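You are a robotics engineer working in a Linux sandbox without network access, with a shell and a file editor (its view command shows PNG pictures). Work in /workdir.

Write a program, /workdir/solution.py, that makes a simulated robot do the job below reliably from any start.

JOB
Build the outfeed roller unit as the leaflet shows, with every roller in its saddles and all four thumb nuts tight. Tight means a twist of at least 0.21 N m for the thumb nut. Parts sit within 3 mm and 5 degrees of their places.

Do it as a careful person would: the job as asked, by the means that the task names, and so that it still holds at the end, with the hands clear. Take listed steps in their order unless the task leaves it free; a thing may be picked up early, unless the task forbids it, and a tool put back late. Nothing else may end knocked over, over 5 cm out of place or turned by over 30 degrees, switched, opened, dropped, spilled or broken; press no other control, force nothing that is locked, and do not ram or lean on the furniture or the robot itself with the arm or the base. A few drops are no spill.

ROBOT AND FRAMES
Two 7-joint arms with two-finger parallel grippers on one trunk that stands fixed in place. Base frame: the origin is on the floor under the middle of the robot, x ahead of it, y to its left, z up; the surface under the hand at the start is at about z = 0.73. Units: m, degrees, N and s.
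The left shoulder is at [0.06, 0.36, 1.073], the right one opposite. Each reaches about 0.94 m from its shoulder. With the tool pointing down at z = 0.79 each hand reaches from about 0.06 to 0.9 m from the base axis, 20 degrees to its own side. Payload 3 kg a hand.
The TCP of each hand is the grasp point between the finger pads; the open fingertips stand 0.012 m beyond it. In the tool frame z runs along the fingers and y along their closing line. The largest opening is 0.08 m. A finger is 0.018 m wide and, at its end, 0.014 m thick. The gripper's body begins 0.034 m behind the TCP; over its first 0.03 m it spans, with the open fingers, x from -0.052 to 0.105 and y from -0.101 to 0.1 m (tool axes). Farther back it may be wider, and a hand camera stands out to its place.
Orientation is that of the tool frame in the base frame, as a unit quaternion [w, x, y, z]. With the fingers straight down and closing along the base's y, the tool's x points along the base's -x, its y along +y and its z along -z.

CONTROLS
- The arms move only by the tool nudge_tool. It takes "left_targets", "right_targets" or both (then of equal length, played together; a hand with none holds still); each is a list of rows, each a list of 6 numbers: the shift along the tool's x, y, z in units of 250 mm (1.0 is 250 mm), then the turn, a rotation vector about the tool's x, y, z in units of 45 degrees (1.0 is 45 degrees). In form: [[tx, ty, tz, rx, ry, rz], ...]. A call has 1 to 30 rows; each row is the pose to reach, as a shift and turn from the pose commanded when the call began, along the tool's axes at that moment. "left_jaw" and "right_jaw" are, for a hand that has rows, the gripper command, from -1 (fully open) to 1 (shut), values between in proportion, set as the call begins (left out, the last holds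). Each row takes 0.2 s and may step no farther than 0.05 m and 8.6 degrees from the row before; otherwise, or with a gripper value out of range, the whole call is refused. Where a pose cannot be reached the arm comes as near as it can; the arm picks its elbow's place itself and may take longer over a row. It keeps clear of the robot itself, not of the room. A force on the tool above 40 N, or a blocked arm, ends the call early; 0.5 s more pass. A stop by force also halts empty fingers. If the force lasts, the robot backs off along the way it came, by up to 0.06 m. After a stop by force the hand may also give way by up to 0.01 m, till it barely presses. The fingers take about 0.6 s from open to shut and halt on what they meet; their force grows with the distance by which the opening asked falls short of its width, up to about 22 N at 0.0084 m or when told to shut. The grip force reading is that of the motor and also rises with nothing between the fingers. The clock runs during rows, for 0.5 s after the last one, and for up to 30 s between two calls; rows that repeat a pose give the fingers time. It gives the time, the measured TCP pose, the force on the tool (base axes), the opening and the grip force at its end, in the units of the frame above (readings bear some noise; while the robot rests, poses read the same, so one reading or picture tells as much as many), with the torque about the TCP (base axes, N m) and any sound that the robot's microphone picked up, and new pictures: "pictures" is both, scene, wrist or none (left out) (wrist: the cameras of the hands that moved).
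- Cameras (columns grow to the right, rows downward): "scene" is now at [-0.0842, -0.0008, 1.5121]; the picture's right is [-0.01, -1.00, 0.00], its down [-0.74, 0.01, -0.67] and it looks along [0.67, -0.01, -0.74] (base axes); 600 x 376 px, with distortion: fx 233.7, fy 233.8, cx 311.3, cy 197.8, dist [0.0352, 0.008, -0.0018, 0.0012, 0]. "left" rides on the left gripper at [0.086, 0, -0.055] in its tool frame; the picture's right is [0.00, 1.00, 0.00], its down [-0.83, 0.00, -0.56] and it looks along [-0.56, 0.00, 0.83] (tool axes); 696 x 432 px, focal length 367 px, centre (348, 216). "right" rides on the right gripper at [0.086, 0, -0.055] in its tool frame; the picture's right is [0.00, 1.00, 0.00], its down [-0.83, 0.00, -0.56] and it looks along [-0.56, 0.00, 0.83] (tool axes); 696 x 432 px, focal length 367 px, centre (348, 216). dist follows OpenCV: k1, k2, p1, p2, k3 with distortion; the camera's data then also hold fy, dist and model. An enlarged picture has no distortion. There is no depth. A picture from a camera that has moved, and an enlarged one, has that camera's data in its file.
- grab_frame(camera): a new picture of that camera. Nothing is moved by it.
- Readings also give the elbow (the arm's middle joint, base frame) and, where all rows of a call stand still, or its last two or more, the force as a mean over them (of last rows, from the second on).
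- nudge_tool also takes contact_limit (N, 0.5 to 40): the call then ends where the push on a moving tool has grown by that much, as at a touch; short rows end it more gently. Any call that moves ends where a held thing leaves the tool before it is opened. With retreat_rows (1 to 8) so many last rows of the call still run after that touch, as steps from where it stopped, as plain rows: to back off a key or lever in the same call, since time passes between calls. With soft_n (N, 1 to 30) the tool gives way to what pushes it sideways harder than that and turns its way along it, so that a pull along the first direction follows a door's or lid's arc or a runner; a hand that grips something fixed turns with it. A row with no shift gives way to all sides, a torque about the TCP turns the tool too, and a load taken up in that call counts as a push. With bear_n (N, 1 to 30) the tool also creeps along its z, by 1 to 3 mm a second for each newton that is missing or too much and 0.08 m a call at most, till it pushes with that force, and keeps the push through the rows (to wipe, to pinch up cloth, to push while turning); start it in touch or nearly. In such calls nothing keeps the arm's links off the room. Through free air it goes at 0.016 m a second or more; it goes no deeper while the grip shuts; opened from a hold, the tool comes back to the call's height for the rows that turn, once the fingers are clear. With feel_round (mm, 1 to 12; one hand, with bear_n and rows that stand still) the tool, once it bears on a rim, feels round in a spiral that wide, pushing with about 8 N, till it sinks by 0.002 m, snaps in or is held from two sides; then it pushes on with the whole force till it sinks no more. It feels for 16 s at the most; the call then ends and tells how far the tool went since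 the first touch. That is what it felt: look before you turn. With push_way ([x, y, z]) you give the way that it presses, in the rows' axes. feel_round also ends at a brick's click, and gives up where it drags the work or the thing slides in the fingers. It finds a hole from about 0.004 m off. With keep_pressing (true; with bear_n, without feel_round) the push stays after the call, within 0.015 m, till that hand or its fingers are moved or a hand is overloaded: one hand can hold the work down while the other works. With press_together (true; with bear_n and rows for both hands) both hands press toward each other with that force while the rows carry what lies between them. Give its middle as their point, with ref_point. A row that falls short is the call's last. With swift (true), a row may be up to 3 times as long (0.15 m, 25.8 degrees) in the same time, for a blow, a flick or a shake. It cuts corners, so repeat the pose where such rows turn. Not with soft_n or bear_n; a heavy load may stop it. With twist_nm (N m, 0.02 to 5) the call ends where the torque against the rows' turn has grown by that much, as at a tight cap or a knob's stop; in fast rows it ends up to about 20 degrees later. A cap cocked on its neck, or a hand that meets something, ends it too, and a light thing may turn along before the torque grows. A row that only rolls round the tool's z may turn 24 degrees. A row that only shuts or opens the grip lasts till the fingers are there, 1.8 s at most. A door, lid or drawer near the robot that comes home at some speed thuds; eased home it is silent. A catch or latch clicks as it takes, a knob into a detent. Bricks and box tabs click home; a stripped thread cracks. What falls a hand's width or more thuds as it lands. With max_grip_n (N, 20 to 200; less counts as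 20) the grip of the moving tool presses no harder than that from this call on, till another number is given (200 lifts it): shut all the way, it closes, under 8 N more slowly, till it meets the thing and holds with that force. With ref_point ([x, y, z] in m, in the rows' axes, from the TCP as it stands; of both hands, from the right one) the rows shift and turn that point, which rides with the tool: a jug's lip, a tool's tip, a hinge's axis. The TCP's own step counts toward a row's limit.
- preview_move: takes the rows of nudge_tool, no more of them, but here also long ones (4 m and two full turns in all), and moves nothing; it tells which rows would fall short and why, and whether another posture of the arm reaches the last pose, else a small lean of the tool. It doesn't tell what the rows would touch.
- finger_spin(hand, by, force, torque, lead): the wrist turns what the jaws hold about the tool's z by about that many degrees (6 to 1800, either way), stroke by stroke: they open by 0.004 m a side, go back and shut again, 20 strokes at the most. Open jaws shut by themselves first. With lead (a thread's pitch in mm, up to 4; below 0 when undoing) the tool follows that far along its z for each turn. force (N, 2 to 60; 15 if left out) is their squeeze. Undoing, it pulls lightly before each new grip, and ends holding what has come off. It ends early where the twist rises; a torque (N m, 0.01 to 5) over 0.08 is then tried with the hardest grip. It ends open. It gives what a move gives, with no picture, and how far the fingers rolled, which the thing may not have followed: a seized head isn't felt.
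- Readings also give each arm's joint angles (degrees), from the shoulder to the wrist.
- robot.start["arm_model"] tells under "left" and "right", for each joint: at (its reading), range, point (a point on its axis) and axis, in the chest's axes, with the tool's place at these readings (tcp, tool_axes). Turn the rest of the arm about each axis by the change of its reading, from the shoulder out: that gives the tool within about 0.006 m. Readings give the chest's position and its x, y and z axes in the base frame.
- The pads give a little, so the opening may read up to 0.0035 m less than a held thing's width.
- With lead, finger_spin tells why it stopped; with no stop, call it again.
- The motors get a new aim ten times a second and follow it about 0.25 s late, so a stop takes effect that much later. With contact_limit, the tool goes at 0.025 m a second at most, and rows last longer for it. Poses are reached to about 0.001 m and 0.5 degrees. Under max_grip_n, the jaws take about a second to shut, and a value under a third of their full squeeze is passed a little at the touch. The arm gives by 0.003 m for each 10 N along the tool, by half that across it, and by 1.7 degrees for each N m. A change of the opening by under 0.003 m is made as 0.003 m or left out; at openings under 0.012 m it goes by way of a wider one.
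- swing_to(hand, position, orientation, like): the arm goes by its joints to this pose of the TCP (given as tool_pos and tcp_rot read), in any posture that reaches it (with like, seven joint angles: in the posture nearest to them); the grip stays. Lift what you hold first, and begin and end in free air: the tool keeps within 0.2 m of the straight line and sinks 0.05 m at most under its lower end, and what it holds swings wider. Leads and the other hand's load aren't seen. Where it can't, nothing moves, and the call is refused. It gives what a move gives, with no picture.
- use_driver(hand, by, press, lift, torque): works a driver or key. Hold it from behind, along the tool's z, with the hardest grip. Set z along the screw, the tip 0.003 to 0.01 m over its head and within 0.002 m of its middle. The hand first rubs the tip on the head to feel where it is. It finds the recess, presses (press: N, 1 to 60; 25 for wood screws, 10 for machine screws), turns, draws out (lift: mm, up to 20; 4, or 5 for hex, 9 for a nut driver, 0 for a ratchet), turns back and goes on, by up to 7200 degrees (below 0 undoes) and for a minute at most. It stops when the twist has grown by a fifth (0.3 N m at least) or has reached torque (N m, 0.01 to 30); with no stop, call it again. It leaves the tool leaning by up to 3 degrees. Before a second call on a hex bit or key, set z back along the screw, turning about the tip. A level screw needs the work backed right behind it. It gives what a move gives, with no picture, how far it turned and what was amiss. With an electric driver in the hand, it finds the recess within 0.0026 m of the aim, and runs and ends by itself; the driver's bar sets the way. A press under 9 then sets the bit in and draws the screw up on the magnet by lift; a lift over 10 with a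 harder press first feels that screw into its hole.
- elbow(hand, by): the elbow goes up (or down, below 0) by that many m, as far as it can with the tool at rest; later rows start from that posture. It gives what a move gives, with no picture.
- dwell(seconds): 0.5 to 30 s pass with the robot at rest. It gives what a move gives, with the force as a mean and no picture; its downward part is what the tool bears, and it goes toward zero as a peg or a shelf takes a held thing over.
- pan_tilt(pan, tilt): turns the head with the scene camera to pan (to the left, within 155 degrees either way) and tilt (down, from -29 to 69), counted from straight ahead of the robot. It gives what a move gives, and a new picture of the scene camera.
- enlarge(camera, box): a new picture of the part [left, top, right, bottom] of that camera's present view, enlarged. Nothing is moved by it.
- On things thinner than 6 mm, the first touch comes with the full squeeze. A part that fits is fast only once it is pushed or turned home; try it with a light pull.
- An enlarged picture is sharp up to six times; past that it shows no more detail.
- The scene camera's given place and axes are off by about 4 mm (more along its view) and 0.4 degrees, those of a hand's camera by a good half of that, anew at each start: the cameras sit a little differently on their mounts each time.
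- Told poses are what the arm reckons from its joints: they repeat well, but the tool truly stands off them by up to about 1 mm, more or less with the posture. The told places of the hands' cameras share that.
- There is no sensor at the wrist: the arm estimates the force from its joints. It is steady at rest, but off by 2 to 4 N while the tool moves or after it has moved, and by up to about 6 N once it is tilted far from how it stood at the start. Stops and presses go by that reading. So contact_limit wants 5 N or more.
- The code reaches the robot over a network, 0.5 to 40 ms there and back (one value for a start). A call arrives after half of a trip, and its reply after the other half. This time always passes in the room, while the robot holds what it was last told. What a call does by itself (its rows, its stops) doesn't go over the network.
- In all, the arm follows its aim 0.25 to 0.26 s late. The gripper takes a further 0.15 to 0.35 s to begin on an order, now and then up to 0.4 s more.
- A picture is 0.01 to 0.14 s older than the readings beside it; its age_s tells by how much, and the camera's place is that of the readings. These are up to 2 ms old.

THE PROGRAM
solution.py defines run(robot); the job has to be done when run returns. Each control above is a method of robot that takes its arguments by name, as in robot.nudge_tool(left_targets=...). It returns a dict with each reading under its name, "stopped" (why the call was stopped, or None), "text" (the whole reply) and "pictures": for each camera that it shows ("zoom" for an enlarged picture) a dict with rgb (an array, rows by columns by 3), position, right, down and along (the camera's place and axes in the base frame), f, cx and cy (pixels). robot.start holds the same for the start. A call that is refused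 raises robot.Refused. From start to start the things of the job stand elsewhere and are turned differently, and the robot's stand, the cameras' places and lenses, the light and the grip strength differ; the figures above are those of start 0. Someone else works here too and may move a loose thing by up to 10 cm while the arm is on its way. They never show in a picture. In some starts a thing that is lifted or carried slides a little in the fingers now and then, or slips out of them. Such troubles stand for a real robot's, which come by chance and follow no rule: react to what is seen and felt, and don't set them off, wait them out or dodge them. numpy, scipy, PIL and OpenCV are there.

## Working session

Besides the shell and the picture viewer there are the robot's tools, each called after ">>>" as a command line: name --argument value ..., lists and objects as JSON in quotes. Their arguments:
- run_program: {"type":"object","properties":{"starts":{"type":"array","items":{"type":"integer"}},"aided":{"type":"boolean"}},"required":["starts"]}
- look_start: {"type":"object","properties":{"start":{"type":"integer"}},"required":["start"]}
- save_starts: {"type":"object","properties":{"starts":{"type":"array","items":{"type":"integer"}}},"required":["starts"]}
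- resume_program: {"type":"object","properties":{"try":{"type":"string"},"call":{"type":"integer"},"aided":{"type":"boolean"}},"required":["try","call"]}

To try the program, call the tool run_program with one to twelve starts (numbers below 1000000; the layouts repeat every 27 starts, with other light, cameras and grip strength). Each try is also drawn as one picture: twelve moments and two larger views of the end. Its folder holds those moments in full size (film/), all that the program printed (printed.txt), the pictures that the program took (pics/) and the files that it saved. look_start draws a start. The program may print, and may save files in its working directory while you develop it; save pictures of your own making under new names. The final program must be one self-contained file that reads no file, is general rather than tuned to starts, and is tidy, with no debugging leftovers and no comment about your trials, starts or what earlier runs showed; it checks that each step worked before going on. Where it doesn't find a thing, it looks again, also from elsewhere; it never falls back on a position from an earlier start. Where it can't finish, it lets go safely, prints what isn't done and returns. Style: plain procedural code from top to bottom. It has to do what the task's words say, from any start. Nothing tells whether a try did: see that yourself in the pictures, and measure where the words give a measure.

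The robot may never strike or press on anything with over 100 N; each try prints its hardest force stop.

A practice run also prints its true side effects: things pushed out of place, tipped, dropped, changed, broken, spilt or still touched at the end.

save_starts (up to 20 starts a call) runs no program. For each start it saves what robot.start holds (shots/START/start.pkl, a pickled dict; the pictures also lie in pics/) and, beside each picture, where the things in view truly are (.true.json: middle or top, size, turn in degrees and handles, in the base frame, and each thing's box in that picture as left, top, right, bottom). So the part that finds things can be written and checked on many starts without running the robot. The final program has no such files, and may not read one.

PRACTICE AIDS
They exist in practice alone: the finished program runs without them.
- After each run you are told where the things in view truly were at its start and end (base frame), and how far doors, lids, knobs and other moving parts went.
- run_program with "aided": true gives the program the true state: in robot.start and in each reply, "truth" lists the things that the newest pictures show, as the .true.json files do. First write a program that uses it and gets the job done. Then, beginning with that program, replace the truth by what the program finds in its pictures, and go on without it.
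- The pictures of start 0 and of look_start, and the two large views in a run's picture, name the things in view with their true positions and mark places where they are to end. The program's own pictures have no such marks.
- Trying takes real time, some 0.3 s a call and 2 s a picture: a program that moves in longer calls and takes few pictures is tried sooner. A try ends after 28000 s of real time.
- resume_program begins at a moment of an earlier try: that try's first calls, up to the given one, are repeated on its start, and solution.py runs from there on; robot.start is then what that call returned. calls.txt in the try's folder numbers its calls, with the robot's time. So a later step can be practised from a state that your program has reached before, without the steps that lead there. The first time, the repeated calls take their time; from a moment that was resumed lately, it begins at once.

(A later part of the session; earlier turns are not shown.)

>>> run_program --starts '[162,163,165,166,167,169,170,171,172,173,174,175]'

```text
start 162: the program ran to its end; ended at 1841 s after 1015 calls; force stops 0; side effects: none; picture: runs/039_start162/film.png
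truly, at the start (base frame, m): side rail middle [0.531, 0.06, 0.756], turned -90.0 degrees; keeper strip middle [0.66, -0.252, 0.753], turned 0.0 degrees; side rail middle [0.805, 0.06, 0.756], turned -90.0 degrees; keeper strip middle [0.66, -0.307, 0.753], turned 0.0 degrees; nylon saddle middle [0.462, -0.239, 0.741], turned 62.0 degrees; nylon saddle middle [0.502, -0.153, 0.75], turned -85.0 degrees; nylon saddle middle [0.486, 0.129, 0.75], turned 84.0 degrees; nylon saddle middle [0.693, -0.354, 0.741], turned -169.0 degrees; nylon saddle middle [0.482, -0.04, 0.75], turned 102.0 degrees; nylon saddle middle [0.854, 0.052, 0.741], turned 93.0 degrees; nylon saddle middle [0.766, -0.179, 0.75], turned 81.0 degrees; nylon saddle middle [0.599, -0.181, 0.75], turned 25.0 degrees; steel roller middle [0.535, 0.341, 0.759], turned 0.0 degrees; steel roller middle [0.605, 0.341, 0.759], turned 0.0 degrees; steel roller middle [0.675, 0.341, 0.759], turned 0.0 degrees; steel roller middle [0.83, 0.37, 0.757], turned -77.0 degrees
truly, at the end (base frame, m): side rail middle [0.743, 0.06, 0.774], turned -90.0 degrees; keeper strip middle [0.743, 0.059, 0.795], turned 90.0 degrees; side rail middle [0.595, 0.06, 0.774], turned -90.0 degrees; keeper strip middle [0.595, 0.06, 0.795], turned 90.0 degrees; nylon saddle middle [0.743, 0.152, 0.78], turned 90.0 degrees; nylon saddle middle [0.743, -0.033, 0.78], turned -90.0 degrees; nylon saddle middle [0.743, 0.029, 0.78], turned 90.0 degrees; nylon saddle middle [0.595, -0.032, 0.78], turned 90.0 degrees; nylon saddle middle [0.743, 0.09, 0.78], turned 90.0 degrees; steel roller middle [0.67, 0.152, 0.785], turned -90.0 degrees; steel roller middle [0.67, 0.029, 0.785], turned -90.0 degrees; steel roller middle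 [0.668, 0.091, 0.785], turned 90.0 degrees; steel roller middle [0.67, -0.033, 0.785], turned 90.0 degrees; thumb nut middle [0.742, -0.068, 0.807], turned 98.0 degrees; thumb nut middle [0.594, -0.068, 0.807], turned 174.0 degrees; thumb nut middle [0.594, 0.188, 0.807], turned 133.0 degrees

start 163: the program ran to its end; ended at 1783 s after 948 calls; force stops 0; side effects: none; picture: runs/039_start163/film.png
truly, at the start (base frame, m): side rail middle [0.431, 0.06, 0.756], turned -90.0 degrees; keeper strip middle [0.56, -0.252, 0.753], turned 0.0 degrees; side rail middle [0.705, 0.06, 0.756], turned -90.0 degrees; keeper strip middle [0.56, -0.307, 0.753], turned 0.0 degrees; nylon saddle middle [0.433, -0.116, 0.75], turned 122.0 degrees; nylon saddle middle [0.357, -0.138, 0.738], turned 133.0 degrees; nylon saddle middle [0.735, -0.242, 0.75], turned -149.0 degrees; nylon saddle middle [0.351, -0.015, 0.742], turned 92.0 degrees; nylon saddle middle [0.425, -0.19, 0.75], turned -13.0 degrees; nylon saddle middle [0.599, -0.212, 0.75], turned 87.0 degrees; nylon saddle middle [0.571, -0.133, 0.75], turned -93.0 degrees; nylon saddle middle [0.767, 0.058, 0.738], turned 73.0 degrees; steel roller middle [0.435, 0.341, 0.759], turned 0.0 degrees; steel roller middle [0.505, 0.341, 0.759], turned 0.0 degrees; steel roller middle [0.575, 0.341, 0.759], turned 0.0 degrees; steel roller middle [0.708, 0.331, 0.757], turned 24.0 degrees
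truly, at the end (base frame, m): side rail middle [0.642, 0.059, 0.774], turned -90.0 degrees; keeper strip middle [0.494, 0.059, 0.795], turned 90.0 degrees; side rail middle [0.494, 0.059, 0.774], turned -90.0 degrees; keeper strip middle [0.642, 0.058, 0.795], turned 90.0 degrees; nylon saddle middle [0.642, 0.09, 0.78], turned -90.0 degrees; nylon saddle middle [0.642, 0.152, 0.78], turned 90.0 degrees; nylon saddle middle [0.494, -0.034, 0.78], turned 90.0 degrees; nylon saddle middle [0.642, -0.034, 0.78], turned 90.0 degrees; nylon saddle middle [0.642, 0.028, 0.78], turned 90.0 degrees; steel roller middle [0.568, -0.034, 0.785], turned 88.0 degrees; steel roller middle [0.568, 0.152, 0.785], turned 90.0 degrees; steel roller middle [0.568, 0.027, 0.785], turned 90.0 degrees; steel roller middle [0.567, 0.09, 0.785], turned 89.0 degrees; thumb nut middle [0.494, -0.07, 0.807], turned 166.0 degrees; thumb nut middle [0.642, -0.07, 0.807], turned 110.0 degrees; thumb nut middle [0.494, 0.186, 0.807], turned -160.0 degrees

start 165: the program ran to its end; ended at 2205 s after 1222 calls; force stops 0; side effects: none; picture: runs/039_start165/film.png
truly, at the start (base frame, m): side rail middle [0.581, -0.09, 0.756], turned -90.0 degrees; keeper strip middle [0.71, -0.402, 0.753], turned 0.0 degrees; side rail middle [0.923, -0.181, 0.743], turned 90.0 degrees; keeper strip middle [0.71, -0.457, 0.753], turned 0.0 degrees; nylon saddle middle [0.507, -0.236, 0.738], turned -87.0 degrees; nylon saddle middle [0.512, -0.383, 0.738], turned -136.0 degrees; nylon saddle middle [0.666, -0.29, 0.75], turned 7.0 degrees; nylon saddle middle [0.609, -0.271, 0.75], turned 7.0 degrees; nylon saddle middle [0.607, -0.509, 0.741], turned 163.0 degrees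; nylon saddle middle [0.811, -0.514, 0.738], turned -175.0 degrees; nylon saddle middle [0.505, -0.099, 0.738], turned -89.0 degrees; nylon saddle middle [0.545, -0.329, 0.75], turned -132.0 degrees; steel roller middle [0.585, 0.191, 0.759], turned 0.0 degrees; steel roller middle [0.655, 0.191, 0.759], turned 0.0 degrees; steel roller middle [0.725, 0.191, 0.759], turned 0.0 degrees; steel roller middle [0.868, 0.169, 0.757], turned -162.0 degrees
truly, at the end (base frame, m): side rail middle [0.639, -0.09, 0.774], turned -90.0 degrees; keeper strip middle [0.787, -0.092, 0.795], turned 90.0 degrees; side rail middle [0.787, -0.091, 0.774], turned -90.0 degrees; keeper strip middle [0.639, -0.09, 0.795], turned 90.0 degrees; nylon saddle middle [0.787, -0.06, 0.78], turned -90.0 degrees; nylon saddle middle [0.639, -0.182, 0.78], turned 90.0 degrees; nylon saddle middle [0.639, -0.059, 0.78], turned -90.0 degrees; nylon saddle middle [0.787, -0.122, 0.78], turned -90.0 degrees; nylon saddle middle [0.64, 0.003, 0.78], turned -90.0 degrees; nylon saddle middle [0.788, 0.002, 0.78], turned 90.0 degrees; nylon saddle middle [0.639, -0.12, 0.78], turned 89.0 degrees; nylon saddle middle [0.787, -0.183, 0.78], turned -90.0 degrees; steel roller middle [0.713, -0.182, 0.785], turned -90.0 degrees; steel roller middle [0.714, -0.06, 0.785], turned 89.0 degrees; steel roller middle [0.714, 0.002, 0.785], turned 90.0 degrees; steel roller middle [0.712, -0.121, 0.785], turned -91.0 degrees

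start 166: the program ran to its end; ended at 1811 s after 952 calls; force stops 0; side effects: none; picture: runs/039_start166/film.png
truly, at the start (base frame, m): side rail middle [0.409, 0.08, 0.756], turned -95.0 degrees; keeper strip middle [0.56, -0.252, 0.753], turned 0.0 degrees; side rail middle [0.704, -0.005, 0.756], turned -89.0 degrees; keeper strip middle [0.56, -0.307, 0.753], turned 0.0 degrees; nylon saddle middle [0.592, -0.198, 0.75], turned 50.0 degrees; nylon saddle middle [0.432, -0.21, 0.75], turned 116.0 degrees; nylon saddle middle [0.361, -0.11, 0.741], turned -110.0 degrees; nylon saddle middle [0.51, -0.179, 0.75], turned -20.0 degrees; nylon saddle middle [0.485, -0.131, 0.75], turned -168.0 degrees; nylon saddle middle [0.366, -0.183, 0.741], turned -86.0 degrees; nylon saddle middle [0.59, -0.115, 0.75], turned -43.0 degrees; nylon saddle middle [0.731, -0.272, 0.75], turned 54.0 degrees; steel roller middle [0.435, 0.341, 0.759], turned 0.0 degrees; steel roller middle [0.505, 0.341, 0.759], turned 0.0 degrees; steel roller middle [0.575, 0.341, 0.759], turned 0.0 degrees; steel roller middle [0.703, 0.386, 0.757], turned 84.0 degrees
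truly, at the end (base frame, m): side rail middle [0.641, 0.056, 0.774], turned -90.0 degrees; keeper strip middle [0.64, 0.057, 0.795], turned 90.0 degrees; side rail middle [0.492, 0.058, 0.774], turned -90.0 degrees; keeper strip middle [0.493, 0.058, 0.795], turned 90.0 degrees; nylon saddle middle [0.492, 0.026, 0.78], turned -90.0 degrees; nylon saddle middle [0.492, -0.035, 0.78], turned 90.0 degrees; nylon saddle middle [0.64, -0.037, 0.78], turned -90.0 degrees; nylon saddle middle [0.64, 0.025, 0.78], turned 90.0 degrees; nylon saddle middle [0.64, 0.087, 0.78], turned -90.0 degrees; nylon saddle middle [0.641, 0.149, 0.78], turned -90.0 degrees; nylon saddle middle [0.492, 0.088, 0.78], turned -90.0 degrees; steel roller middle [0.567, 0.149, 0.785], turned 90.0 degrees; steel roller middle [0.565, -0.036, 0.785], turned 89.0 degrees; steel roller middle [0.567, 0.026, 0.785], turned 90.0 degrees; steel roller middle [0.567, 0.088, 0.785], turned 90.0 degrees; thumb nut middle [0.491, -0.071, 0.807], turned -63.0 degrees

start 167: the program ran to its end; ended at 1969 s after 1093 calls; force stops 0; side effects: none; picture: runs/039_start167/film.png
truly, at the start (base frame, m): side rail middle [0.518, 0.054, 0.756], turned -89.0 degrees; keeper strip middle [0.66, -0.252, 0.753], turned 0.0 degrees; side rail middle [0.805, 0.06, 0.756], turned -90.0 degrees; keeper strip middle [0.66, -0.307, 0.753], turned 0.0 degrees; nylon saddle middle [0.462, -0.31, 0.738], turned -62.0 degrees; nylon saddle middle [0.522, -0.157, 0.75], turned 51.0 degrees; nylon saddle middle [0.466, -0.07, 0.745], turned -24.0 degrees; nylon saddle middle [0.853, -0.073, 0.745], turned 174.0 degrees; nylon saddle middle [0.6, -0.359, 0.738], turned -127.0 degrees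; nylon saddle middle [0.455, -0.25, 0.738], turned -60.0 degrees; nylon saddle middle [0.86, -0.17, 0.742], turned 79.0 degrees; nylon saddle middle [0.729, -0.155, 0.75], turned -132.0 degrees; steel roller middle [0.535, 0.341, 0.759], turned 0.0 degrees; steel roller middle [0.605, 0.341, 0.759], turned 0.0 degrees; steel roller middle [0.813, 0.359, 0.757], turned 166.0 degrees; steel roller middle [0.745, 0.341, 0.759], turned 0.0 degrees
truly, at the end (base frame, m): side rail middle [0.738, 0.057, 0.774], turned -90.0 degrees; keeper strip middle [0.59, 0.056, 0.795], turned 90.0 degrees; side rail middle [0.59, 0.056, 0.774], turned -90.0 degrees; keeper strip middle [0.739, 0.057, 0.795], turned 90.0 degrees; nylon saddle middle [0.739, -0.036, 0.78], turned -90.0 degrees; nylon saddle middle [0.738, 0.088, 0.78], turned 90.0 degrees; nylon saddle middle [0.737, 0.15, 0.78], turned 91.0 degrees; nylon saddle middle [0.738, 0.026, 0.78], turned -90.0 degrees; nylon saddle middle [0.59, -0.036, 0.78], turned -90.0 degrees; steel roller middle [0.664, 0.087, 0.785], turned 90.0 degrees; steel roller middle [0.663, 0.15, 0.785], turned 90.0 degrees; steel roller middle [0.664, -0.036, 0.785], turned -90.0 degrees; steel roller middle [0.664, 0.026, 0.785], turned 90.0 degrees; thumb nut middle [0.738, 0.185, 0.807], turned -19.0 degrees; thumb nut middle [0.59, 0.184, 0.807], turned 69.0 degrees; thumb nut middle [0.591, -0.072, 0.807], turned 116.0 degrees

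start 169: the program ran to its end; ended at 1876 s after 1027 calls; force stops 0; side effects: none; picture: runs/039_start169/film.png
truly, at the start (base frame, m): side rail middle [0.531, 0.06, 0.756], turned -90.0 degrees; keeper strip middle [0.66, -0.252, 0.753], turned 0.0 degrees; side rail middle [0.805, 0.06, 0.756], turned -90.0 degrees; keeper strip middle [0.66, -0.307, 0.753], turned 0.0 degrees; nylon saddle middle [0.612, -0.177, 0.75], turned -28.0 degrees; nylon saddle middle [0.562, -0.126, 0.75], turned 167.0 degrees; nylon saddle middle [0.465, -0.108, 0.741], turned 24.0 degrees; nylon saddle middle [0.861, -0.063, 0.738], turned -64.0 degrees; nylon saddle middle [0.521, -0.134, 0.75], turned 57.0 degrees; nylon saddle middle [0.752, -0.183, 0.75], turned 170.0 degrees; nylon saddle middle [0.548, -0.212, 0.75], turned 22.0 degrees; nylon saddle middle [0.67, -0.138, 0.75], turned 108.0 degrees; steel roller middle [0.535, 0.341, 0.759], turned 0.0 degrees; steel roller middle [0.605, 0.341, 0.759], turned 0.0 degrees; steel roller middle [0.675, 0.341, 0.759], turned 0.0 degrees; steel roller middle [0.795, 0.347, 0.757], turned 109.0 degrees
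truly, at the end (base frame, m): side rail middle [0.595, 0.059, 0.774], turned -91.0 degrees; keeper strip middle [0.595, 0.059, 0.795], turned -90.0 degrees; side rail middle [0.743, 0.058, 0.774], turned -91.0 degrees; keeper strip middle [0.743, 0.058, 0.795], turned 89.0 degrees; nylon saddle middle [0.744, 0.027, 0.78], turned -91.0 degrees; nylon saddle middle [0.597, 0.152, 0.78], turned 90.0 degrees; nylon saddle middle [0.744, 0.089, 0.78], turned 90.0 degrees; nylon saddle middle [0.594, -0.033, 0.78], turned 90.0 degrees; nylon saddle middle [0.742, -0.035, 0.78], turned -91.0 degrees; nylon saddle middle [0.745, 0.15, 0.78], turned 89.0 degrees; nylon saddle middle [0.596, 0.09, 0.78], turned -91.0 degrees; steel roller middle [0.667, -0.034, 0.785], turned 89.0 degrees; steel roller middle [0.669, 0.09, 0.785], turned 89.0 degrees; steel roller middle [0.669, 0.027, 0.785], turned 90.0 degrees; steel roller middle [0.67, 0.151, 0.785], turned 89.0 degrees; thumb nut middle [0.744, 0.186, 0.807], turned 51.0 degrees

start 170: the program ran to its end; ended at 1700 s after 933 calls; force stops 0; side effects: none; picture: runs/039_start170/film.png
truly, at the start (base frame, m): side rail middle [0.481, -0.04, 0.756], turned -90.0 degrees; keeper strip middle [0.61, -0.352, 0.753], turned 0.0 degrees; side rail middle [0.755, -0.04, 0.756], turned -90.0 degrees; keeper strip middle [0.61, -0.407, 0.753], turned 0.0 degrees; nylon saddle middle [0.415, -0.244, 0.741], turned -75.0 degrees; nylon saddle middle [0.504, -0.269, 0.75], turned 160.0 degrees; nylon saddle middle [0.464, -0.218, 0.75], turned -119.0 degrees; nylon saddle middle [0.617, -0.303, 0.75], turned -159.0 degrees; nylon saddle middle [0.674, -0.463, 0.742], turned 82.0 degrees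; nylon saddle middle [0.433, -0.001, 0.75], turned 101.0 degrees; nylon saddle middle [0.708, -0.224, 0.75], turned -179.0 degrees; nylon saddle middle [0.659, -0.224, 0.75], turned -61.0 degrees; steel roller middle [0.485, 0.241, 0.759], turned 0.0 degrees; steel roller middle [0.555, 0.241, 0.759], turned 0.0 degrees; steel roller middle [0.625, 0.241, 0.759], turned 0.0 degrees; steel roller middle [0.695, 0.241, 0.759], turned 0.0 degrees
truly, at the end (base frame, m): side rail middle [0.545, -0.043, 0.774], turned -90.0 degrees; keeper strip middle [0.545, -0.043, 0.795], turned 90.0 degrees; side rail middle [0.693, -0.044, 0.774], turned -90.0 degrees; keeper strip middle [0.693, -0.043, 0.795], turned 90.0 degrees; nylon saddle middle [0.545, -0.135, 0.78], turned -90.0 degrees; nylon saddle middle [0.693, -0.136, 0.78], turned 90.0 degrees; nylon saddle middle [0.693, -0.012, 0.78], turned 90.0 degrees; nylon saddle middle [0.693, -0.074, 0.78], turned -90.0 degrees; steel roller middle [0.62, -0.135, 0.785], turned 92.0 degrees; steel roller middle [0.619, -0.074, 0.785], turned 90.0 degrees; steel roller middle [0.62, -0.011, 0.785], turned 90.0 degrees; steel roller middle [0.62, 0.05, 0.785], turned 90.0 degrees; thumb nut middle [0.693, 0.085, 0.807], turned 38.0 degrees; thumb nut middle [0.545, 0.086, 0.807], turned -130.0 degrees; thumb nut middle [0.692, -0.171, 0.807], turned -92.0 degrees; thumb nut middle [0.544, -0.17, 0.807], turned -170.0 degrees

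start 171: the program ran to its end; ended at 1916 s after 1053 calls; force stops 0; side effects: none; picture: runs/039_start171/film.png
truly, at the start (base frame, m): side rail middle [0.409, -0.128, 0.756], turned 86.0 degrees; keeper strip middle [0.56, -0.352, 0.753], turned 0.0 degrees; side rail middle [0.705, -0.04, 0.756], turned -90.0 degrees; keeper strip middle [0.56, -0.407, 0.753], turned 0.0 degrees; nylon saddle middle [0.397, -0.306, 0.75], turned -27.0 degrees; nylon saddle middle [0.369, -0.366, 0.745], turned 171.0 degrees; nylon saddle middle [0.753, -0.215, 0.745], turned -4.0 degrees; nylon saddle middle [0.543, -0.453, 0.745], turned -47.0 degrees; nylon saddle middle [0.759, -0.072, 0.738], turned 89.0 degrees; nylon saddle middle [0.437, -0.295, 0.75], turned -174.0 degrees; nylon saddle middle [0.613, -0.457, 0.738], turned -137.0 degrees; nylon saddle middle [0.466, -0.229, 0.75], turned 149.0 degrees; steel roller middle [0.435, 0.241, 0.759], turned 0.0 degrees; steel roller middle [0.505, 0.241, 0.759], turned 0.0 degrees; steel roller middle [0.575, 0.241, 0.759], turned 0.0 degrees; steel roller middle [0.645, 0.241, 0.759], turned 0.0 degrees
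truly, at the end (base frame, m): side rail middle [0.64, -0.043, 0.774], turned 90.0 degrees; keeper strip middle [0.64, -0.043, 0.795], turned 90.0 degrees; side rail middle [0.492, -0.044, 0.774], turned -90.0 degrees; keeper strip middle [0.492, -0.043, 0.795], turned 90.0 degrees; nylon saddle middle [0.493, -0.075, 0.78], turned -90.0 degrees; nylon saddle middle [0.641, -0.136, 0.78], turned -90.0 degrees; nylon saddle middle [0.64, -0.012, 0.78], turned 90.0 degrees; nylon saddle middle [0.492, 0.049, 0.78], turned -89.0 degrees; nylon saddle middle [0.641, -0.074, 0.78], turned -90.0 degrees; nylon saddle middle [0.493, -0.136, 0.78], turned 90.0 degrees; nylon saddle middle [0.492, -0.013, 0.78], turned 90.0 degrees; steel roller middle [0.567, -0.136, 0.785], turned 90.0 degrees; steel roller middle [0.566, 0.049, 0.785], turned 90.0 degrees; steel roller middle [0.567, -0.012, 0.785], turned -90.0 degrees; steel roller middle [0.567, -0.074, 0.785], turned 90.0 degrees; thumb nut middle [0.64, -0.17, 0.807], turned -148.0 degrees

start 172: the program ran to its end; ended at 1814 s after 979 calls; force stops 0; side effects: none; picture: runs/039_start172/film.png
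truly, at the start (base frame, m): side rail middle [0.581, -0.04, 0.756], turned -90.0 degrees; keeper strip middle [0.71, -0.352, 0.753], turned 0.0 degrees; side rail middle [0.855, -0.04, 0.756], turned -90.0 degrees; keeper strip middle [0.71, -0.407, 0.753], turned 0.0 degrees; nylon saddle middle [0.533, -0.118, 0.75], turned -51.0 degrees; nylon saddle middle [0.581, -0.242, 0.75], turned -95.0 degrees; nylon saddle middle [0.517, -0.069, 0.745], turned 150.0 degrees; nylon saddle middle [0.919, -0.318, 0.738], turned -111.0 degrees; nylon saddle middle [0.741, -0.247, 0.75], turned -111.0 degrees; nylon saddle middle [0.556, -0.304, 0.75], turned 36.0 degrees; nylon saddle middle [0.51, -0.293, 0.741], turned -107.0 degrees; nylon saddle middle [0.544, -0.23, 0.75], turned 115.0 degrees; steel roller middle [0.585, 0.241, 0.759], turned 0.0 degrees; steel roller middle [0.655, 0.241, 0.759], turned 0.0 degrees; steel roller middle [0.725, 0.241, 0.759], turned 0.0 degrees; steel roller middle [0.839, 0.219, 0.757], turned 77.0 degrees
truly, at the end (base frame, m): side rail middle [0.638, -0.039, 0.774], turned -90.0 degrees; keeper strip middle [0.638, -0.039, 0.795], turned 90.0 degrees; side rail middle [0.786, -0.039, 0.774], turned 90.0 degrees; keeper strip middle [0.787, -0.039, 0.795], turned 90.0 degrees; nylon saddle middle [0.638, -0.009, 0.78], turned 90.0 degrees; nylon saddle middle [0.638, -0.071, 0.78], turned 90.0 degrees; nylon saddle middle [0.785, 0.053, 0.78], turned -90.0 degrees; nylon saddle middle [0.638, -0.133, 0.78], turned -90.0 degrees; nylon saddle middle [0.786, -0.008, 0.78], turned -90.0 degrees; nylon saddle middle [0.786, -0.071, 0.78], turned 90.0 degrees; steel roller middle [0.711, -0.133, 0.785], turned 91.0 degrees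; steel roller middle [0.712, -0.071, 0.785], turned 90.0 degrees; steel roller middle [0.712, -0.009, 0.785], turned 90.0 degrees; steel roller middle [0.711, 0.053, 0.785], turned 90.0 degrees; thumb nut middle [0.786, 0.089, 0.807], turned 89.0 degrees; thumb nut middle [0.787, -0.167, 0.807], turned -1.0 degrees

start 173: the program ran to its end; ended at 1801 s after 963 calls; force stops 0; side effects: none; picture: runs/039_start173/film.png
truly, at the start (base frame, m): side rail middle [0.481, 0.06, 0.756], turned -90.0 degrees; keeper strip middle [0.61, -0.252, 0.753], turned 0.0 degrees; side rail middle [0.755, 0.06, 0.756], turned -90.0 degrees; keeper strip middle [0.61, -0.307, 0.753], turned 0.0 degrees; nylon saddle middle [0.628, -0.358, 0.741], turned -60.0 degrees; nylon saddle middle [0.657, -0.215, 0.75], turned 94.0 degrees; nylon saddle middle [0.62, -0.206, 0.75], turned -4.0 degrees; nylon saddle middle [0.416, -0.174, 0.745], turned 5.0 degrees; nylon saddle middle [0.464, -0.214, 0.75], turned 55.0 degrees; nylon saddle middle [0.58, -0.116, 0.75], turned 150.0 degrees; nylon saddle middle [0.706, -0.357, 0.738], turned -152.0 degrees; nylon saddle middle [0.654, -0.134, 0.75], turned -4.0 degrees; steel roller middle [0.485, 0.341, 0.759], turned 0.0 degrees; steel roller middle [0.555, 0.341, 0.759], turned 0.0 degrees; steel roller middle [0.625, 0.341, 0.759], turned 0.0 degrees; steel roller middle [0.746, 0.341, 0.757], turned 179.0 degrees
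truly, at the end (base frame, m): side rail middle [0.544, 0.059, 0.774], turned -90.0 degrees; keeper strip middle [0.545, 0.059, 0.795], turned 90.0 degrees; side rail middle [0.693, 0.061, 0.774], turned -90.0 degrees; keeper strip middle [0.693, 0.061, 0.795], turned 90.0 degrees; nylon saddle middle [0.544, -0.034, 0.78], turned -89.0 degrees; nylon saddle middle [0.693, 0.03, 0.78], turned -90.0 degrees; nylon saddle middle [0.693, -0.032, 0.78], turned 91.0 degrees; nylon saddle middle [0.693, 0.154, 0.78], turned 91.0 degrees; nylon saddle middle [0.693, 0.092, 0.78], turned 90.0 degrees; steel roller middle [0.617, 0.153, 0.785], turned 91.0 degrees; steel roller middle [0.618, -0.033, 0.785], turned 91.0 degrees; steel roller middle [0.617, 0.029, 0.785], turned 90.0 degrees; steel roller middle [0.617, 0.091, 0.785], turned -90.0 degrees; thumb nut middle [0.545, -0.068, 0.807], turned -64.0 degrees; thumb nut middle [0.691, 0.189, 0.807], turned 174.0 degrees; thumb nut middle [0.543, 0.188, 0.807], turned 131.0 degrees

start 174: the program ran to its end; ended at 1656 s after 896 calls; force stops 0; side effects: none; picture: runs/039_start174/film.png
truly, at the start (base frame, m): side rail middle [0.481, 0.01, 0.756], turned -90.0 degrees; keeper strip middle [0.61, -0.302, 0.753], turned 0.0 degrees; side rail middle [0.768, 0.029, 0.756], turned 103.0 degrees; keeper strip middle [0.61, -0.357, 0.753], turned 0.0 degrees; nylon saddle middle [0.518, -0.252, 0.75], turned -162.0 degrees; nylon saddle middle [0.441, -0.069, 0.75], turned 79.0 degrees; nylon saddle middle [0.431, -0.275, 0.75], turned 110.0 degrees; nylon saddle middle [0.629, -0.229, 0.75], turned -105.0 degrees; nylon saddle middle [0.455, -0.409, 0.741], turned -161.0 degrees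; nylon saddle middle [0.586, -0.413, 0.738], turned -179.0 degrees; nylon saddle middle [0.435, -0.194, 0.75], turned -65.0 degrees; nylon saddle middle [0.644, -0.4, 0.746], turned 138.0 degrees; steel roller middle [0.441, 0.299, 0.757], turned 8.0 degrees; steel roller middle [0.555, 0.291, 0.759], turned 0.0 degrees; steel roller middle [0.625, 0.291, 0.759], turned 0.0 degrees; steel roller middle [0.8, 0.303, 0.755], turned -75.0 degrees
truly, at the end (base frame, m): side rail middle [0.544, 0.009, 0.774], turned -90.0 degrees; keeper strip middle [0.692, 0.009, 0.795], turned 90.0 degrees; side rail middle [0.692, 0.01, 0.774], turned 90.0 degrees; keeper strip middle [0.543, 0.009, 0.795], turned 90.0 degrees; nylon saddle middle [0.691, 0.04, 0.78], turned 90.0 degrees; nylon saddle middle [0.544, -0.083, 0.78], turned 90.0 degrees; nylon saddle middle [0.691, -0.021, 0.78], turned -90.0 degrees; nylon saddle middle [0.692, 0.103, 0.78], turned -90.0 degrees; nylon saddle middle [0.692, -0.083, 0.78], turned 90.0 degrees; steel roller middle [0.619, 0.103, 0.785], turned 90.0 degrees; steel roller middle [0.618, 0.039, 0.785], turned 90.0 degrees; steel roller middle [0.618, -0.021, 0.785], turned 90.0 degrees; steel roller middle [0.619, -0.083, 0.785], turned -90.0 degrees; thumb nut middle [0.543, -0.119, 0.807], turned -29.0 degrees; thumb nut middle [0.691, 0.137, 0.807], turned 145.0 degrees; thumb nut middle [0.691, -0.119, 0.807], turned 165.0 degrees

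start 175: the program ran to its end; ended at 1985 s after 1151 calls; force stops 0; side effects: none; picture: runs/039_start175/film.png
truly, at the start (base frame, m): side rail middle [0.531, 0.06, 0.756], turned -90.0 degrees; keeper strip middle [0.66, -0.252, 0.753], turned 0.0 degrees; side rail middle [0.839, 0.215, 0.756], turned 95.0 degrees; keeper strip middle [0.66, -0.307, 0.753], turned 0.0 degrees; nylon saddle middle [0.678, -0.355, 0.741], turned 84.0 degrees; nylon saddle middle [0.47, -0.261, 0.746], turned -145.0 degrees; nylon saddle middle [0.492, 0.17, 0.75], turned 110.0 degrees; nylon saddle middle [0.671, -0.136, 0.75], turned -75.0 degrees; nylon saddle middle [0.465, 0.048, 0.745], turned 17.0 degrees; nylon saddle middle [0.855, -0.044, 0.741], turned 91.0 degrees; nylon saddle middle [0.465, -0.034, 0.741], turned 135.0 degrees; nylon saddle middle [0.822, -0.102, 0.75], turned 86.0 degrees; steel roller middle [0.535, 0.341, 0.759], turned 0.0 degrees; steel roller middle [0.605, 0.341, 0.759], turned 0.0 degrees; steel roller middle [0.675, 0.341, 0.759], turned 0.0 degrees; steel roller middle [0.745, 0.341, 0.759], turned 0.0 degrees
truly, at the end (base frame, m): side rail middle [0.593, 0.059, 0.774], turned -90.0 degrees; keeper strip middle [0.593, 0.059, 0.795], turned 90.0 degrees; side rail middle [0.741, 0.061, 0.774], turned 90.0 degrees; keeper strip middle [0.741, 0.061, 0.795], turned 90.0 degrees; nylon saddle middle [0.74, 0.154, 0.78], turned -89.0 degrees; nylon saddle middle [0.74, 0.091, 0.78], turned 90.0 degrees; nylon saddle middle [0.742, 0.03, 0.78], turned 91.0 degrees; nylon saddle middle [0.594, -0.033, 0.78], turned 90.0 degrees; nylon saddle middle [0.742, -0.032, 0.78], turned 90.0 degrees; steel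 roller middle [0.667, 0.09, 0.785], turned 91.0 degrees; steel roller middle [0.668, -0.033, 0.785], turned 91.0 degrees; steel roller middle [0.668, 0.029, 0.785], turned -89.0 degrees; steel roller middle [0.666, 0.153, 0.785], turned 91.0 degrees; thumb nut middle [0.74, 0.188, 0.807], turned 149.0 degrees; thumb nut middle [0.592, 0.188, 0.807], turned -138.0 degrees; thumb nut middle [0.741, -0.068, 0.807], turned 66.0 degrees
```

```bash
cd /workdir && ls runs | grep ^039 && python3 dev/brief.py $(ls runs | grep ^039) | grep -v "noseat noins:p[0-9]* down$" | cut -c1-260
```

```text
039_start162
039_start163
039_start165
039_start166
039_start167
039_start169
039_start170
039_start171
039_start172
039_start173
039_start174
039_start175
## 039_start162 (14 plain) 
survey True [sid [61 60] sad [62 62 68 60 60 55 53 52] rol [71 68 66 58] kee [65 61] thu [64 61 56 54] bas [0] mat [77] rol [72] sti [83] lea [66]]
c88 rai (806,61,755) l c5.8 w26+17 l15 unit!:p70 find_unit True [ 0.2 -0.1 -0.4] unit!:p98 S1 find_unit True [-0.   0.3 -0.7] +str +str +rai +rol +rol +rol +rol +nut +nut +nut +nut +sad +sad +sad +sad +sad +sad +sad +sad
survey True [sid [76 64] sad [63 60 59 58 58 57 53 52] rol [67 72 67 59] kee [66 64] thu [71 67 68 57] bas [0] mat [78] rol [72] sti [88] lea [66]]
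c273 sad (854,53,742) l c7.7 w24+25 l30 e(0,-1,10) felt(-1,0,-9) S2
c348 sad (599,-180,751) notake:p189
c354 sad#1 (599,-180,749) +sad LOST:p191 notake:p191 searched
c468 sad (694,-354,741) r c5.1 w16+17 l0 S0 r c2.3 w29+25 l0 PUT [[-121.8 -0.8 6.6]]
c769 nut#1 (642,-164,746) r c2.3 w29+25 l0 sp1040 S3 sp1100 S3 sp69 S3 S3
c850 nut#1 (616,-188,746) r c2.3 w29+25 l0 sp990 S1 sp1120 S1 sp64 S1 S1
c953 nut#2 (615,-157,746) l c2.3 w29+25 l0 sp1160 S2 sp1020 S2 sp121 S2 S2
The roller unit is built and its thumb nuts are tight.
END real 2905
## 039_start163 (13 plain) 
survey True [sid [65 65] sad [66 63 64 69 69 63 67 57] rol [56 55 54 54] kee [59 57] thu [64 59 58 54] bas [0] mat [77] rol [75] sti [87] lea [65]]
c88 rai (432,61,757) notake:p63
c121 rai#1 (431,60,754) +rai LOST:p74 notake:p74 searched
c129 rai (467,58,748) u0.0 NOGRIP
c129 rai#1 (467,58,748) u0.0 NOGRIP
c129 rai#2 (467,58,748) u0.0 NOGRIP
c129 rai#3 (467,58,748) u0.0 NOGRIP dragplan left c0.0 off [ 0. 0. 25.] way [-46.2 19.1 0. ] notake:p76
c156 rai#5 (429,71,756) l c4.9 w26+17 l15 S0
c278 sad#1 (576,41,768) l c2.3 w24+25 l0 S3
c325 sad#2 (525,-161,749) l c2.4 w24+25 l0 S5
c428 sad#1 (425,-193,749) l c4.2 w16+25 l0 S6
c454 sad (736,-241,750) r c4.2 w16+25 l0 S7 l c2.3 w29+25 l0 PUT [[-122.1 0.5 6. ]]
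c751 nut#1 (558,-181,747) r c2.3 w29+25 l0 sp1120 S1 sp1070 S1 S1
c883 nut#1 (534,-199,746) l c2.3 w29+25 l0 sp1030 S2 sp1030 S2 sp134 S2 S2
The roller unit is built and its thumb nuts are tight.
END real 2644
## 039_start165 (12 plain) 
survey True [sid [71 70] sad [73 63 76 62 73 65 61 54] rol [64 69 67 62] kee [67 66] thu [66 72 69 66] bas [0] mat [80] rol [76] sti [90] lea [69]]
c115 rai (923,-181,742) u0.0 r c37.0 w32+25 l38 noseat noins:p73 REF down
c142 rai#1 (569,-132,752) u-0.0 r c16.0 w32+25 l23 noseat noins:p78 e(0,-1,3) unit!:p80 find_unit True [-0.4  0.5  0.9] unit!:p108 down find_unit True [-0.9 -0.3 -0.4] +str +str +rai +rol +rol +rol +rol +nut +nut +nut +nut +sad +sad +sad +sad +sad +sad +sad +s
survey True [sid [77 67] sad [62 69 65 63 68 69 63 60] rol [76 66 75 71] kee [70 70] thu [68 64 63 69] bas [0] mat [81] rol [75] sti [89] lea [69]]
c288 rai (574,-226,755) r c9.1 w32+25 l0 noseat noins:p163 STOP[nudge_tool stopped in row 4 (right hand): the held thing left the] down +rai searched
c324 rai (575,-203,756) r c6.7 w26+25 l23 STOP[nudge_tool stopped in row 4 (right hand): the held thing left the] e(-1,0,-78) noins:p172 down +rai searched
c379 rai#1 (582,-92,756) r c2.5 w26+17 l7 S0
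c435 sad (609,-270,750) +sad LOST:p202 notake:p202 searched
c483 sad#2 (711,-39,768) r c2.3 w24+25 l0 S2
c509 sad (505,-98,739) u0.0 l c13.1 w24+25 l45 S3
c558 sad#1 (719,-44,767) r c2.8 w24+25 l8 S4
c612 sad (512,-383,738) u0.0 r c22.1 w24+25 l16 load!w23.9:p252 noins:p252 down
c633 sad#1 (578,-329,749) r c4.5 w16+25 l0 S1
c706 sad#1 (569,-320,750) r c8.5 w16+25 l22 S6
c976 nut (636,-343,748) r c2.3 w29+25 l0 STOP[nudge_tool stopped in row 3 (right hand): the held thing left the] e(0,-1,-15) noins:p355 down +nut searched
c1071 nut#1 (586,174,746) r c2.3 w29+25 l0 sp1060 S3 sp1110 S3 sp588 S3 S3
c1154 nut#1 (603,172,747) l c5.0 w29+25 l0 sp1040 e(-34,-10,-27) S2 sp1000 e(-34,-9,-28) S2 sp151 S2 S2
The roller unit is built and its thumb nuts are tight.
END real 3104
## 039_start166 (16 plain)  REF
survey True [sid [64 68] sad [74 69 62 74 65 66 78 72] rol [73 70 70 65] kee [69 71] thu [66 66 67 63] bas [0] mat [77] rol [75] sti [89] lea [74]]
c241 sad (360,-110,740) r c4.7 w16+25 l0 e(0,0,10) felt(-1,-3,0) S0
c320 sad (730,-271,751) r c7.2 w16+7 l7 S7 r c2.3 w29+25 l0 PUT [[-120.3 0.9 7.6]]
c397 rol (504,341,760) l c1.6 w36+25 l0 STOP[nudge_tool stopped in row 2 (left hand): the held thing left the ] load!w25.1:p156 noins:p156 down searched
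c463 rol (702,387,758) l c1.5 w36+25 l0 S2 +rol searched
c672 nut#1 (570,-158,745) r c2.3 w29+25 l0 sp1140 S3 sp1110 S3 sp52 S3 S3
c732 nut (632,-192,747) r c2.3 w29+25 l0 STOP[nudge_tool stopped in row 2 (right hand): the held thing left the] load!w0.0:p278 noins:p278 down +nut searched
The roller unit is built and its thumb nuts are tight.
END real 2441
## 039_start167 (10 plain) 
survey True [sid [72 55] sad [77 62 64 61 60 57 57 57] rol [64 62 61 61] kee [63 61] thu [63 68 56 52] bas [0] mat [77] rol [72] sti [87] lea [69]]
c141 sad (728,-154,751) r c2.4 w24+25 l0 e(0,-1,9) felt(-1,-1,-9) S5
c170 sad (853,-73,746) u0.9 r c15.0 w16+25 l22 noseat noins:p90 REF down
c193 sad#1 (667,-154,749) r c2.3 w24+25 l0 e(0,0,8) felt(-2,-5,0) S3
c220 sad (466,-69,745) u0.9 r c5.2 w16+25 l5 e(0,0,12) felt(-1,-2,-9) S7
c298 sad#1 (607,-183,751) u0.0 l c26.5 w16+25 l9 noseat noins:p124 REF REF e(44,-118,-54) down
c369 sad#1 (531,-169,750) l c2.3 w24+25 l0 S2
c418 sad#1 (622,-187,750) r c4.2 w16+25 l0 S0
c467 sad#1 (631,-193,750) l c5.5 w16+25 l15 e(1,0,10) felt(0,0,-5) load!w15.2:p172
c507 sad#2 (739,152,784) u0.9 l c4.9 w16+25 l20 S6
c552 sad#4 (648,-178,750) r c4.5 w16+25 l0 S1 l c2.3 w29+25 l0 PUT [[-122.7 1.2 6.7]]
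c765 nut (665,-64,764) LOST:p253 notake:p253 +nut searched
c882 nut#1 (614,-171,745) r c2.3 w29+25 l0 sp1100 S3 sp1073 S3 S3
c954 nut#1 (582,-160,746) r c2.3 w29+25 l0 sp1070 S0 sp1100 S0 S0
c1026 nut#1 (588,-179,745) l c2.3 w29+25 l0 sp1110 S2 sp1020 S2 sp62 S2 S2
The roller unit is built and its thumb nuts are tight.
END real 2768
## 039_start169 (12 plain) 
survey True [sid [72 57] sad [77 64 63 63 63 64 60 56] rol [65 69 60 58] kee [63 61] thu [62 64 59 55] bas [0] mat [78] rol [77] sti [86] lea [68]]
c115 rai (805,60,754) l c5.2 w26+25 l15 e(0,0,5) go_round S0
c146 sad (670,-136,749) r c2.3 w24+25 l0 e(0,0,9) felt(0,0,-8) S5
c243 sad#2 (682,33,767) l c2.3 w24+25 l0 S4
c271 sad (612,-175,748) l c2.6 w24+25 l0 e(3,0,9) felt(-6,-5,0) S2
c410 sad#1 (565,-179,750) l c4.6 w16+25 l0 S6 r c3.0 w29+25 l0 STOP[nudge_tool stopped in row 2 (right hand): the held thing left the] load!w10.2:p166 load!w0.0:p167 down searched
c559 str (660,-250,751) r c2.0 w22+25 l0 STOP[nudge_tool stopped in row 2 (right hand): the held thing left the] load!w0.0:p202 noins:p202 down +str searched
c673 nut#1 (613,-185,745) r c2.3 w29+25 l0 sp1070 S1 sp1094 S1 S1
c804 nut#1 (590,-165,746) r c2.3 w29+25 l0 sp970 S0 sp1120 S0 sp205 S0 S0 +nut searched
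c962 nut#1 (610,-156,746) l c2.3 w29+25 l0 sp1010 S2 sp1020 S2 sp177 S2 S2
The roller unit is built and its thumb nuts are tight.
END real 2720
## 039_start170 (13 plain) 
survey True [sid [64 67] sad [63 72 71 67 69 62 65 64] rol [64 64 61 60] kee [67 67] thu [69 70 66 67] bas [0] mat [80] rol [74] sti [89] lea [72]]
c143 sad (659,-224,750) notake:p81
c149 sad#1 (660,-223,748) +sad LOST:p83 notake:p83 searched
c155 sad (433,-1,750) r c2.3 w24+25 l0 e(0,0,9) felt(-1,-1,-10) S5
c281 sad#1 (616,-93,767) r c4.2 w16+25 l0 e(0,0,10) felt(-2,-3,0) S0
c390 sad#1 (560,-276,748) r c4.2 w16+25 l0 S7 r c2.3 w29+25 l0 PUT [[-122.1 -0.7 7.2]]
c495 rol (695,240,760) l c1.6 w36+25 l0 STOP[nudge_tool stopped in row 4 (left hand): the held thing left the ] noins:p186 down +rol searched
c613 str (610,-407,752) r c2.1 w22+25 l0 go_round S0
c684 nut#1 (564,228,746) l c2.3 w29+25 l0 sp1170 S2 sp1027 S2 sp11 S2 S2
c746 nut#1 (492,233,745) l c2.3 w29+25 l0 sp1070 S1 sp1020 S1 sp83 S1 S1
c828 nut#1 (527,230,745) r c2.3 w29+25 l0 sp1120 S3 sp1074 S3 S3
The roller unit is built and its thumb nuts are tight.
END real 2374
## 039_start171 (12 plain) 
survey True [sid [62 55] sad [68 72 72 64 71 64 55] rol [61 61 60 59] kee [70 68] thu [67 65 58 57] bas [0] mat [74] rol [75] sti [88] lea [77]]
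c163 sad (752,-214,744) u0.9 r c5.2 w16+25 l6 S4
c264 sad#1 (557,-94,767) r c4.2 w16+25 l0 S0
c288 sad (543,-452,744) u0.9 r c5.2 w16+25 l24 e(0,0,12) felt(-1,-1,-9) S6
c336 sad#1 (450,-270,750) r c4.2 w16+25 l0 S1 +sad searched
c486 sad#2 (562,-48,768) r c4.2 w16+25 l0 S7
c512 rol (574,240,758) l c1.5 w36+25 l0 STOP[nudge_tool stopped in row 2 (left hand): the held thing left the ] load!w10.4:p214 noins:p214 down searched
c602 rol (434,241,759) l c1.6 w36+25 l0 S0 +rol searched
c910 nut#1 (472,239,745) r c2.3 w29+25 l0 sp1010 S3 sp1120 S3 sp121 S3 S3
c990 nut#1 (511,229,745) r c2.3 w29+25 l0 sp1100 S0 sp1120 S0 sp107 S0 S0
The roller unit is built and its thumb nuts are tight.
END real 2816
## 039_start172 (14 plain) 
survey True [sid [79 64] sad [74 72 73 66 66 66 68 57] rol [65 65 61 61] kee [66 68] thu [71 68 66 60] bas [0] mat [79] rol [74] sti [88] lea [69]]
c88 rai (580,-40,756) l c1.6 w26+25 l0 sway S1
c118 rai (854,-39,754) r c10.4 w32+25 l15 noseat noins:p74 e(0,0,3) down
c141 rai#1 (589,-65,757) r c6.4 w26+7 l7 S0
c195 sad (516,-68,746) u0.8 r c5.3 w16+25 l10 S3
c245 sad (580,-241,751) notake:p111
c251 sad#1 (581,-241,749) LOST:p113 notake:p113 +sad searched
c383 sad (917,-318,737) u0.0 r c32.5 w24+25 l30 noseat noins:p154 REF down
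c427 sad#2 (558,-187,749) l c5.8 w16+25 l15 load!w15.6:p167 S6 r c3.2 w29+25 l0 PUT [[-121.1 0.1 7.1]]
c807 nut#1 (574,228,746) l c2.3 w29+25 l0 sp1140 S3 sp1020 S3 sp105 S3 S3
c914 nut#3 (601,220,745) l c2.7 w29+25 l0 sp1040 e(-14,-5,-10) S2 sp1020 e(-13,-2,-10) S2 sp169 S2 S2
The roller unit is built and its thumb nuts are tight.
END real 2557
## 039_start173 (13 plain) 
survey True [sid [64 56] sad [63 60 60 59 57 53 53 45] rol [66 63 63 65] kee [61 55] thu [61 58 58 55] bas [0] mat [78] rol [72] sti [87] lea [70]]
c137 sad (579,-115,750) l c3.5 w24+25 l15 e(0,-1,9) felt(-3,2,0) S5
c219 sad#1 (621,52,767) r c2.3 w24+25 l0 S3
c272 sad#1 (629,49,767) l c2.3 w24+25 l0 S2
c300 sad (416,-172,745) u0.9 l c5.1 w16+25 l4 S0
c430 sad#2 (624,59,767) r c4.2 w16+25 l0 S7
c765 nut#1 (494,-180,746) r c2.3 w29+25 l0 STOP[nudge_tool stopped in row 2 (right hand): the held thing left the] load!w0.0:p251 noins:p251 down +nut searched
c818 nut#1 (481,-170,746) r c2.3 w29+25 l0 sp1090 S1 sp1130 S1 sp55 S1 S1
c899 nut#1 (587,-170,745) l c2.3 w29+25 l0 sp1060 S2 sp1030 S2 sp271 S2 S2
The roller unit is built and its thumb nuts are tight.
END real 2684
## 039_start174 (14 plain) 
survey True [sid [70 70] sad [74 76 77 76 70 77 68 70] rol [57 55 55 53] kee [69 74] thu [72 73 74 69] bas [0] mat [77] rol [74] sti [88] lea [71]]
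c88 rai (480,9,756) l c1.6 w26+25 l0 STOP[nudge_tool stopped in row 2 (left hand): the held thing left the ] load!w0.0:p64 noins:p64 down +rai searched
c312 sad (643,-400,744) u0.9 r c5.7 w16+25 l29 S7
c359 sad#1 (558,-231,749) r c4.2 w16+25 l0 S0
c385 sad (454,-409,740) r c5.7 w16+25 l8 S6 l c2.3 w29+25 l0 PUT [[-121.1 0.6 7.5]]
c679 nut#1 (512,-212,746) r c2.3 w29+25 l0 sp1080 S1 sp1103 S1 S1
c752 nut#1 (529,-222,745) r c2.3 w29+25 l0 sp1010 S0 sp1110 S0 sp70 S0 S0
c831 nut#1 (474,-214,745) l c2.3 w29+25 l0 sp1020 S2 sp1030 S2 sp114 S2 S2
The roller unit is built and its thumb nuts are tight.
END real 2379
## 039_start175 (12 plain) 
survey True [sid [77 74] sad [75 68 77 72 62 66 66 59] rol [75 71 77 72] kee [68 66] thu [67 68 70 72] bas [0] mat [80] rol [73] sti [89] lea [66]]
c115 rai (838,215,756) l c9.2 w32+25 l0 noseat noins:p73 STOP[swing_to stopped (left hand): the held thing left the tool; the c] SOUND ['heard: thud'] down searched +rai searched
c231 rai (826,194,755) l c9.1 w32+25 l0 noseat noins:p133 e(1,0,6) down
c253 rai#1 (541,77,756) l c9.1 w32+25 l0 noseat noins:p138 STOP[nudge_tool stopped in row 4 (left hand): the held thing left the ] e(0,20,4) down +rai searched
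c342 sad (463,48,745) u0.9 l c4.4 w24+17 l27 S3
c424 sad (821,-101,749) r c7.2 w16+25 l23 load!w15.6:p191 S0
c501 sad#1 (677,12,768) r c4.2 w16+25 l0 S7
c548 sad#1 (526,-154,748) l c4.2 w16+25 l0 S6 r c2.5 w29+25 l0 PUT [[-121.4 1.3 7. ]]
c784 nut#1 (561,-170,744) r c2.3 w29+25 l0 sp970 S0 sp1120 S0 sp70 S0 S0
c866 nut#1 (619,-174,744) r c2.3 w29+25 l0 sp1060 S3 sp1100 S3 sp12 S3 S3
c944 nut#1 (572,-177,745) r c2.3 w29+25 l0 STOP[swing_to stopped (right hand): the held thing left the tool; the ] SOUND ['heard: thud'] load!w0.0:p332 noins:p332 down +nut searched
c1004 nut#1 (594,-181,746) l c2.4 w29+25 l0 sp1130 S2 sp1020 S2 sp46 S2 S2
c1088 nut#1 (638,-173,744) r c2.3 w29+25 l0 sp1000 S1 sp1120 S1 sp64 S1 S1
The roller unit is built and its thumb nuts are tight.
END real 2725
```

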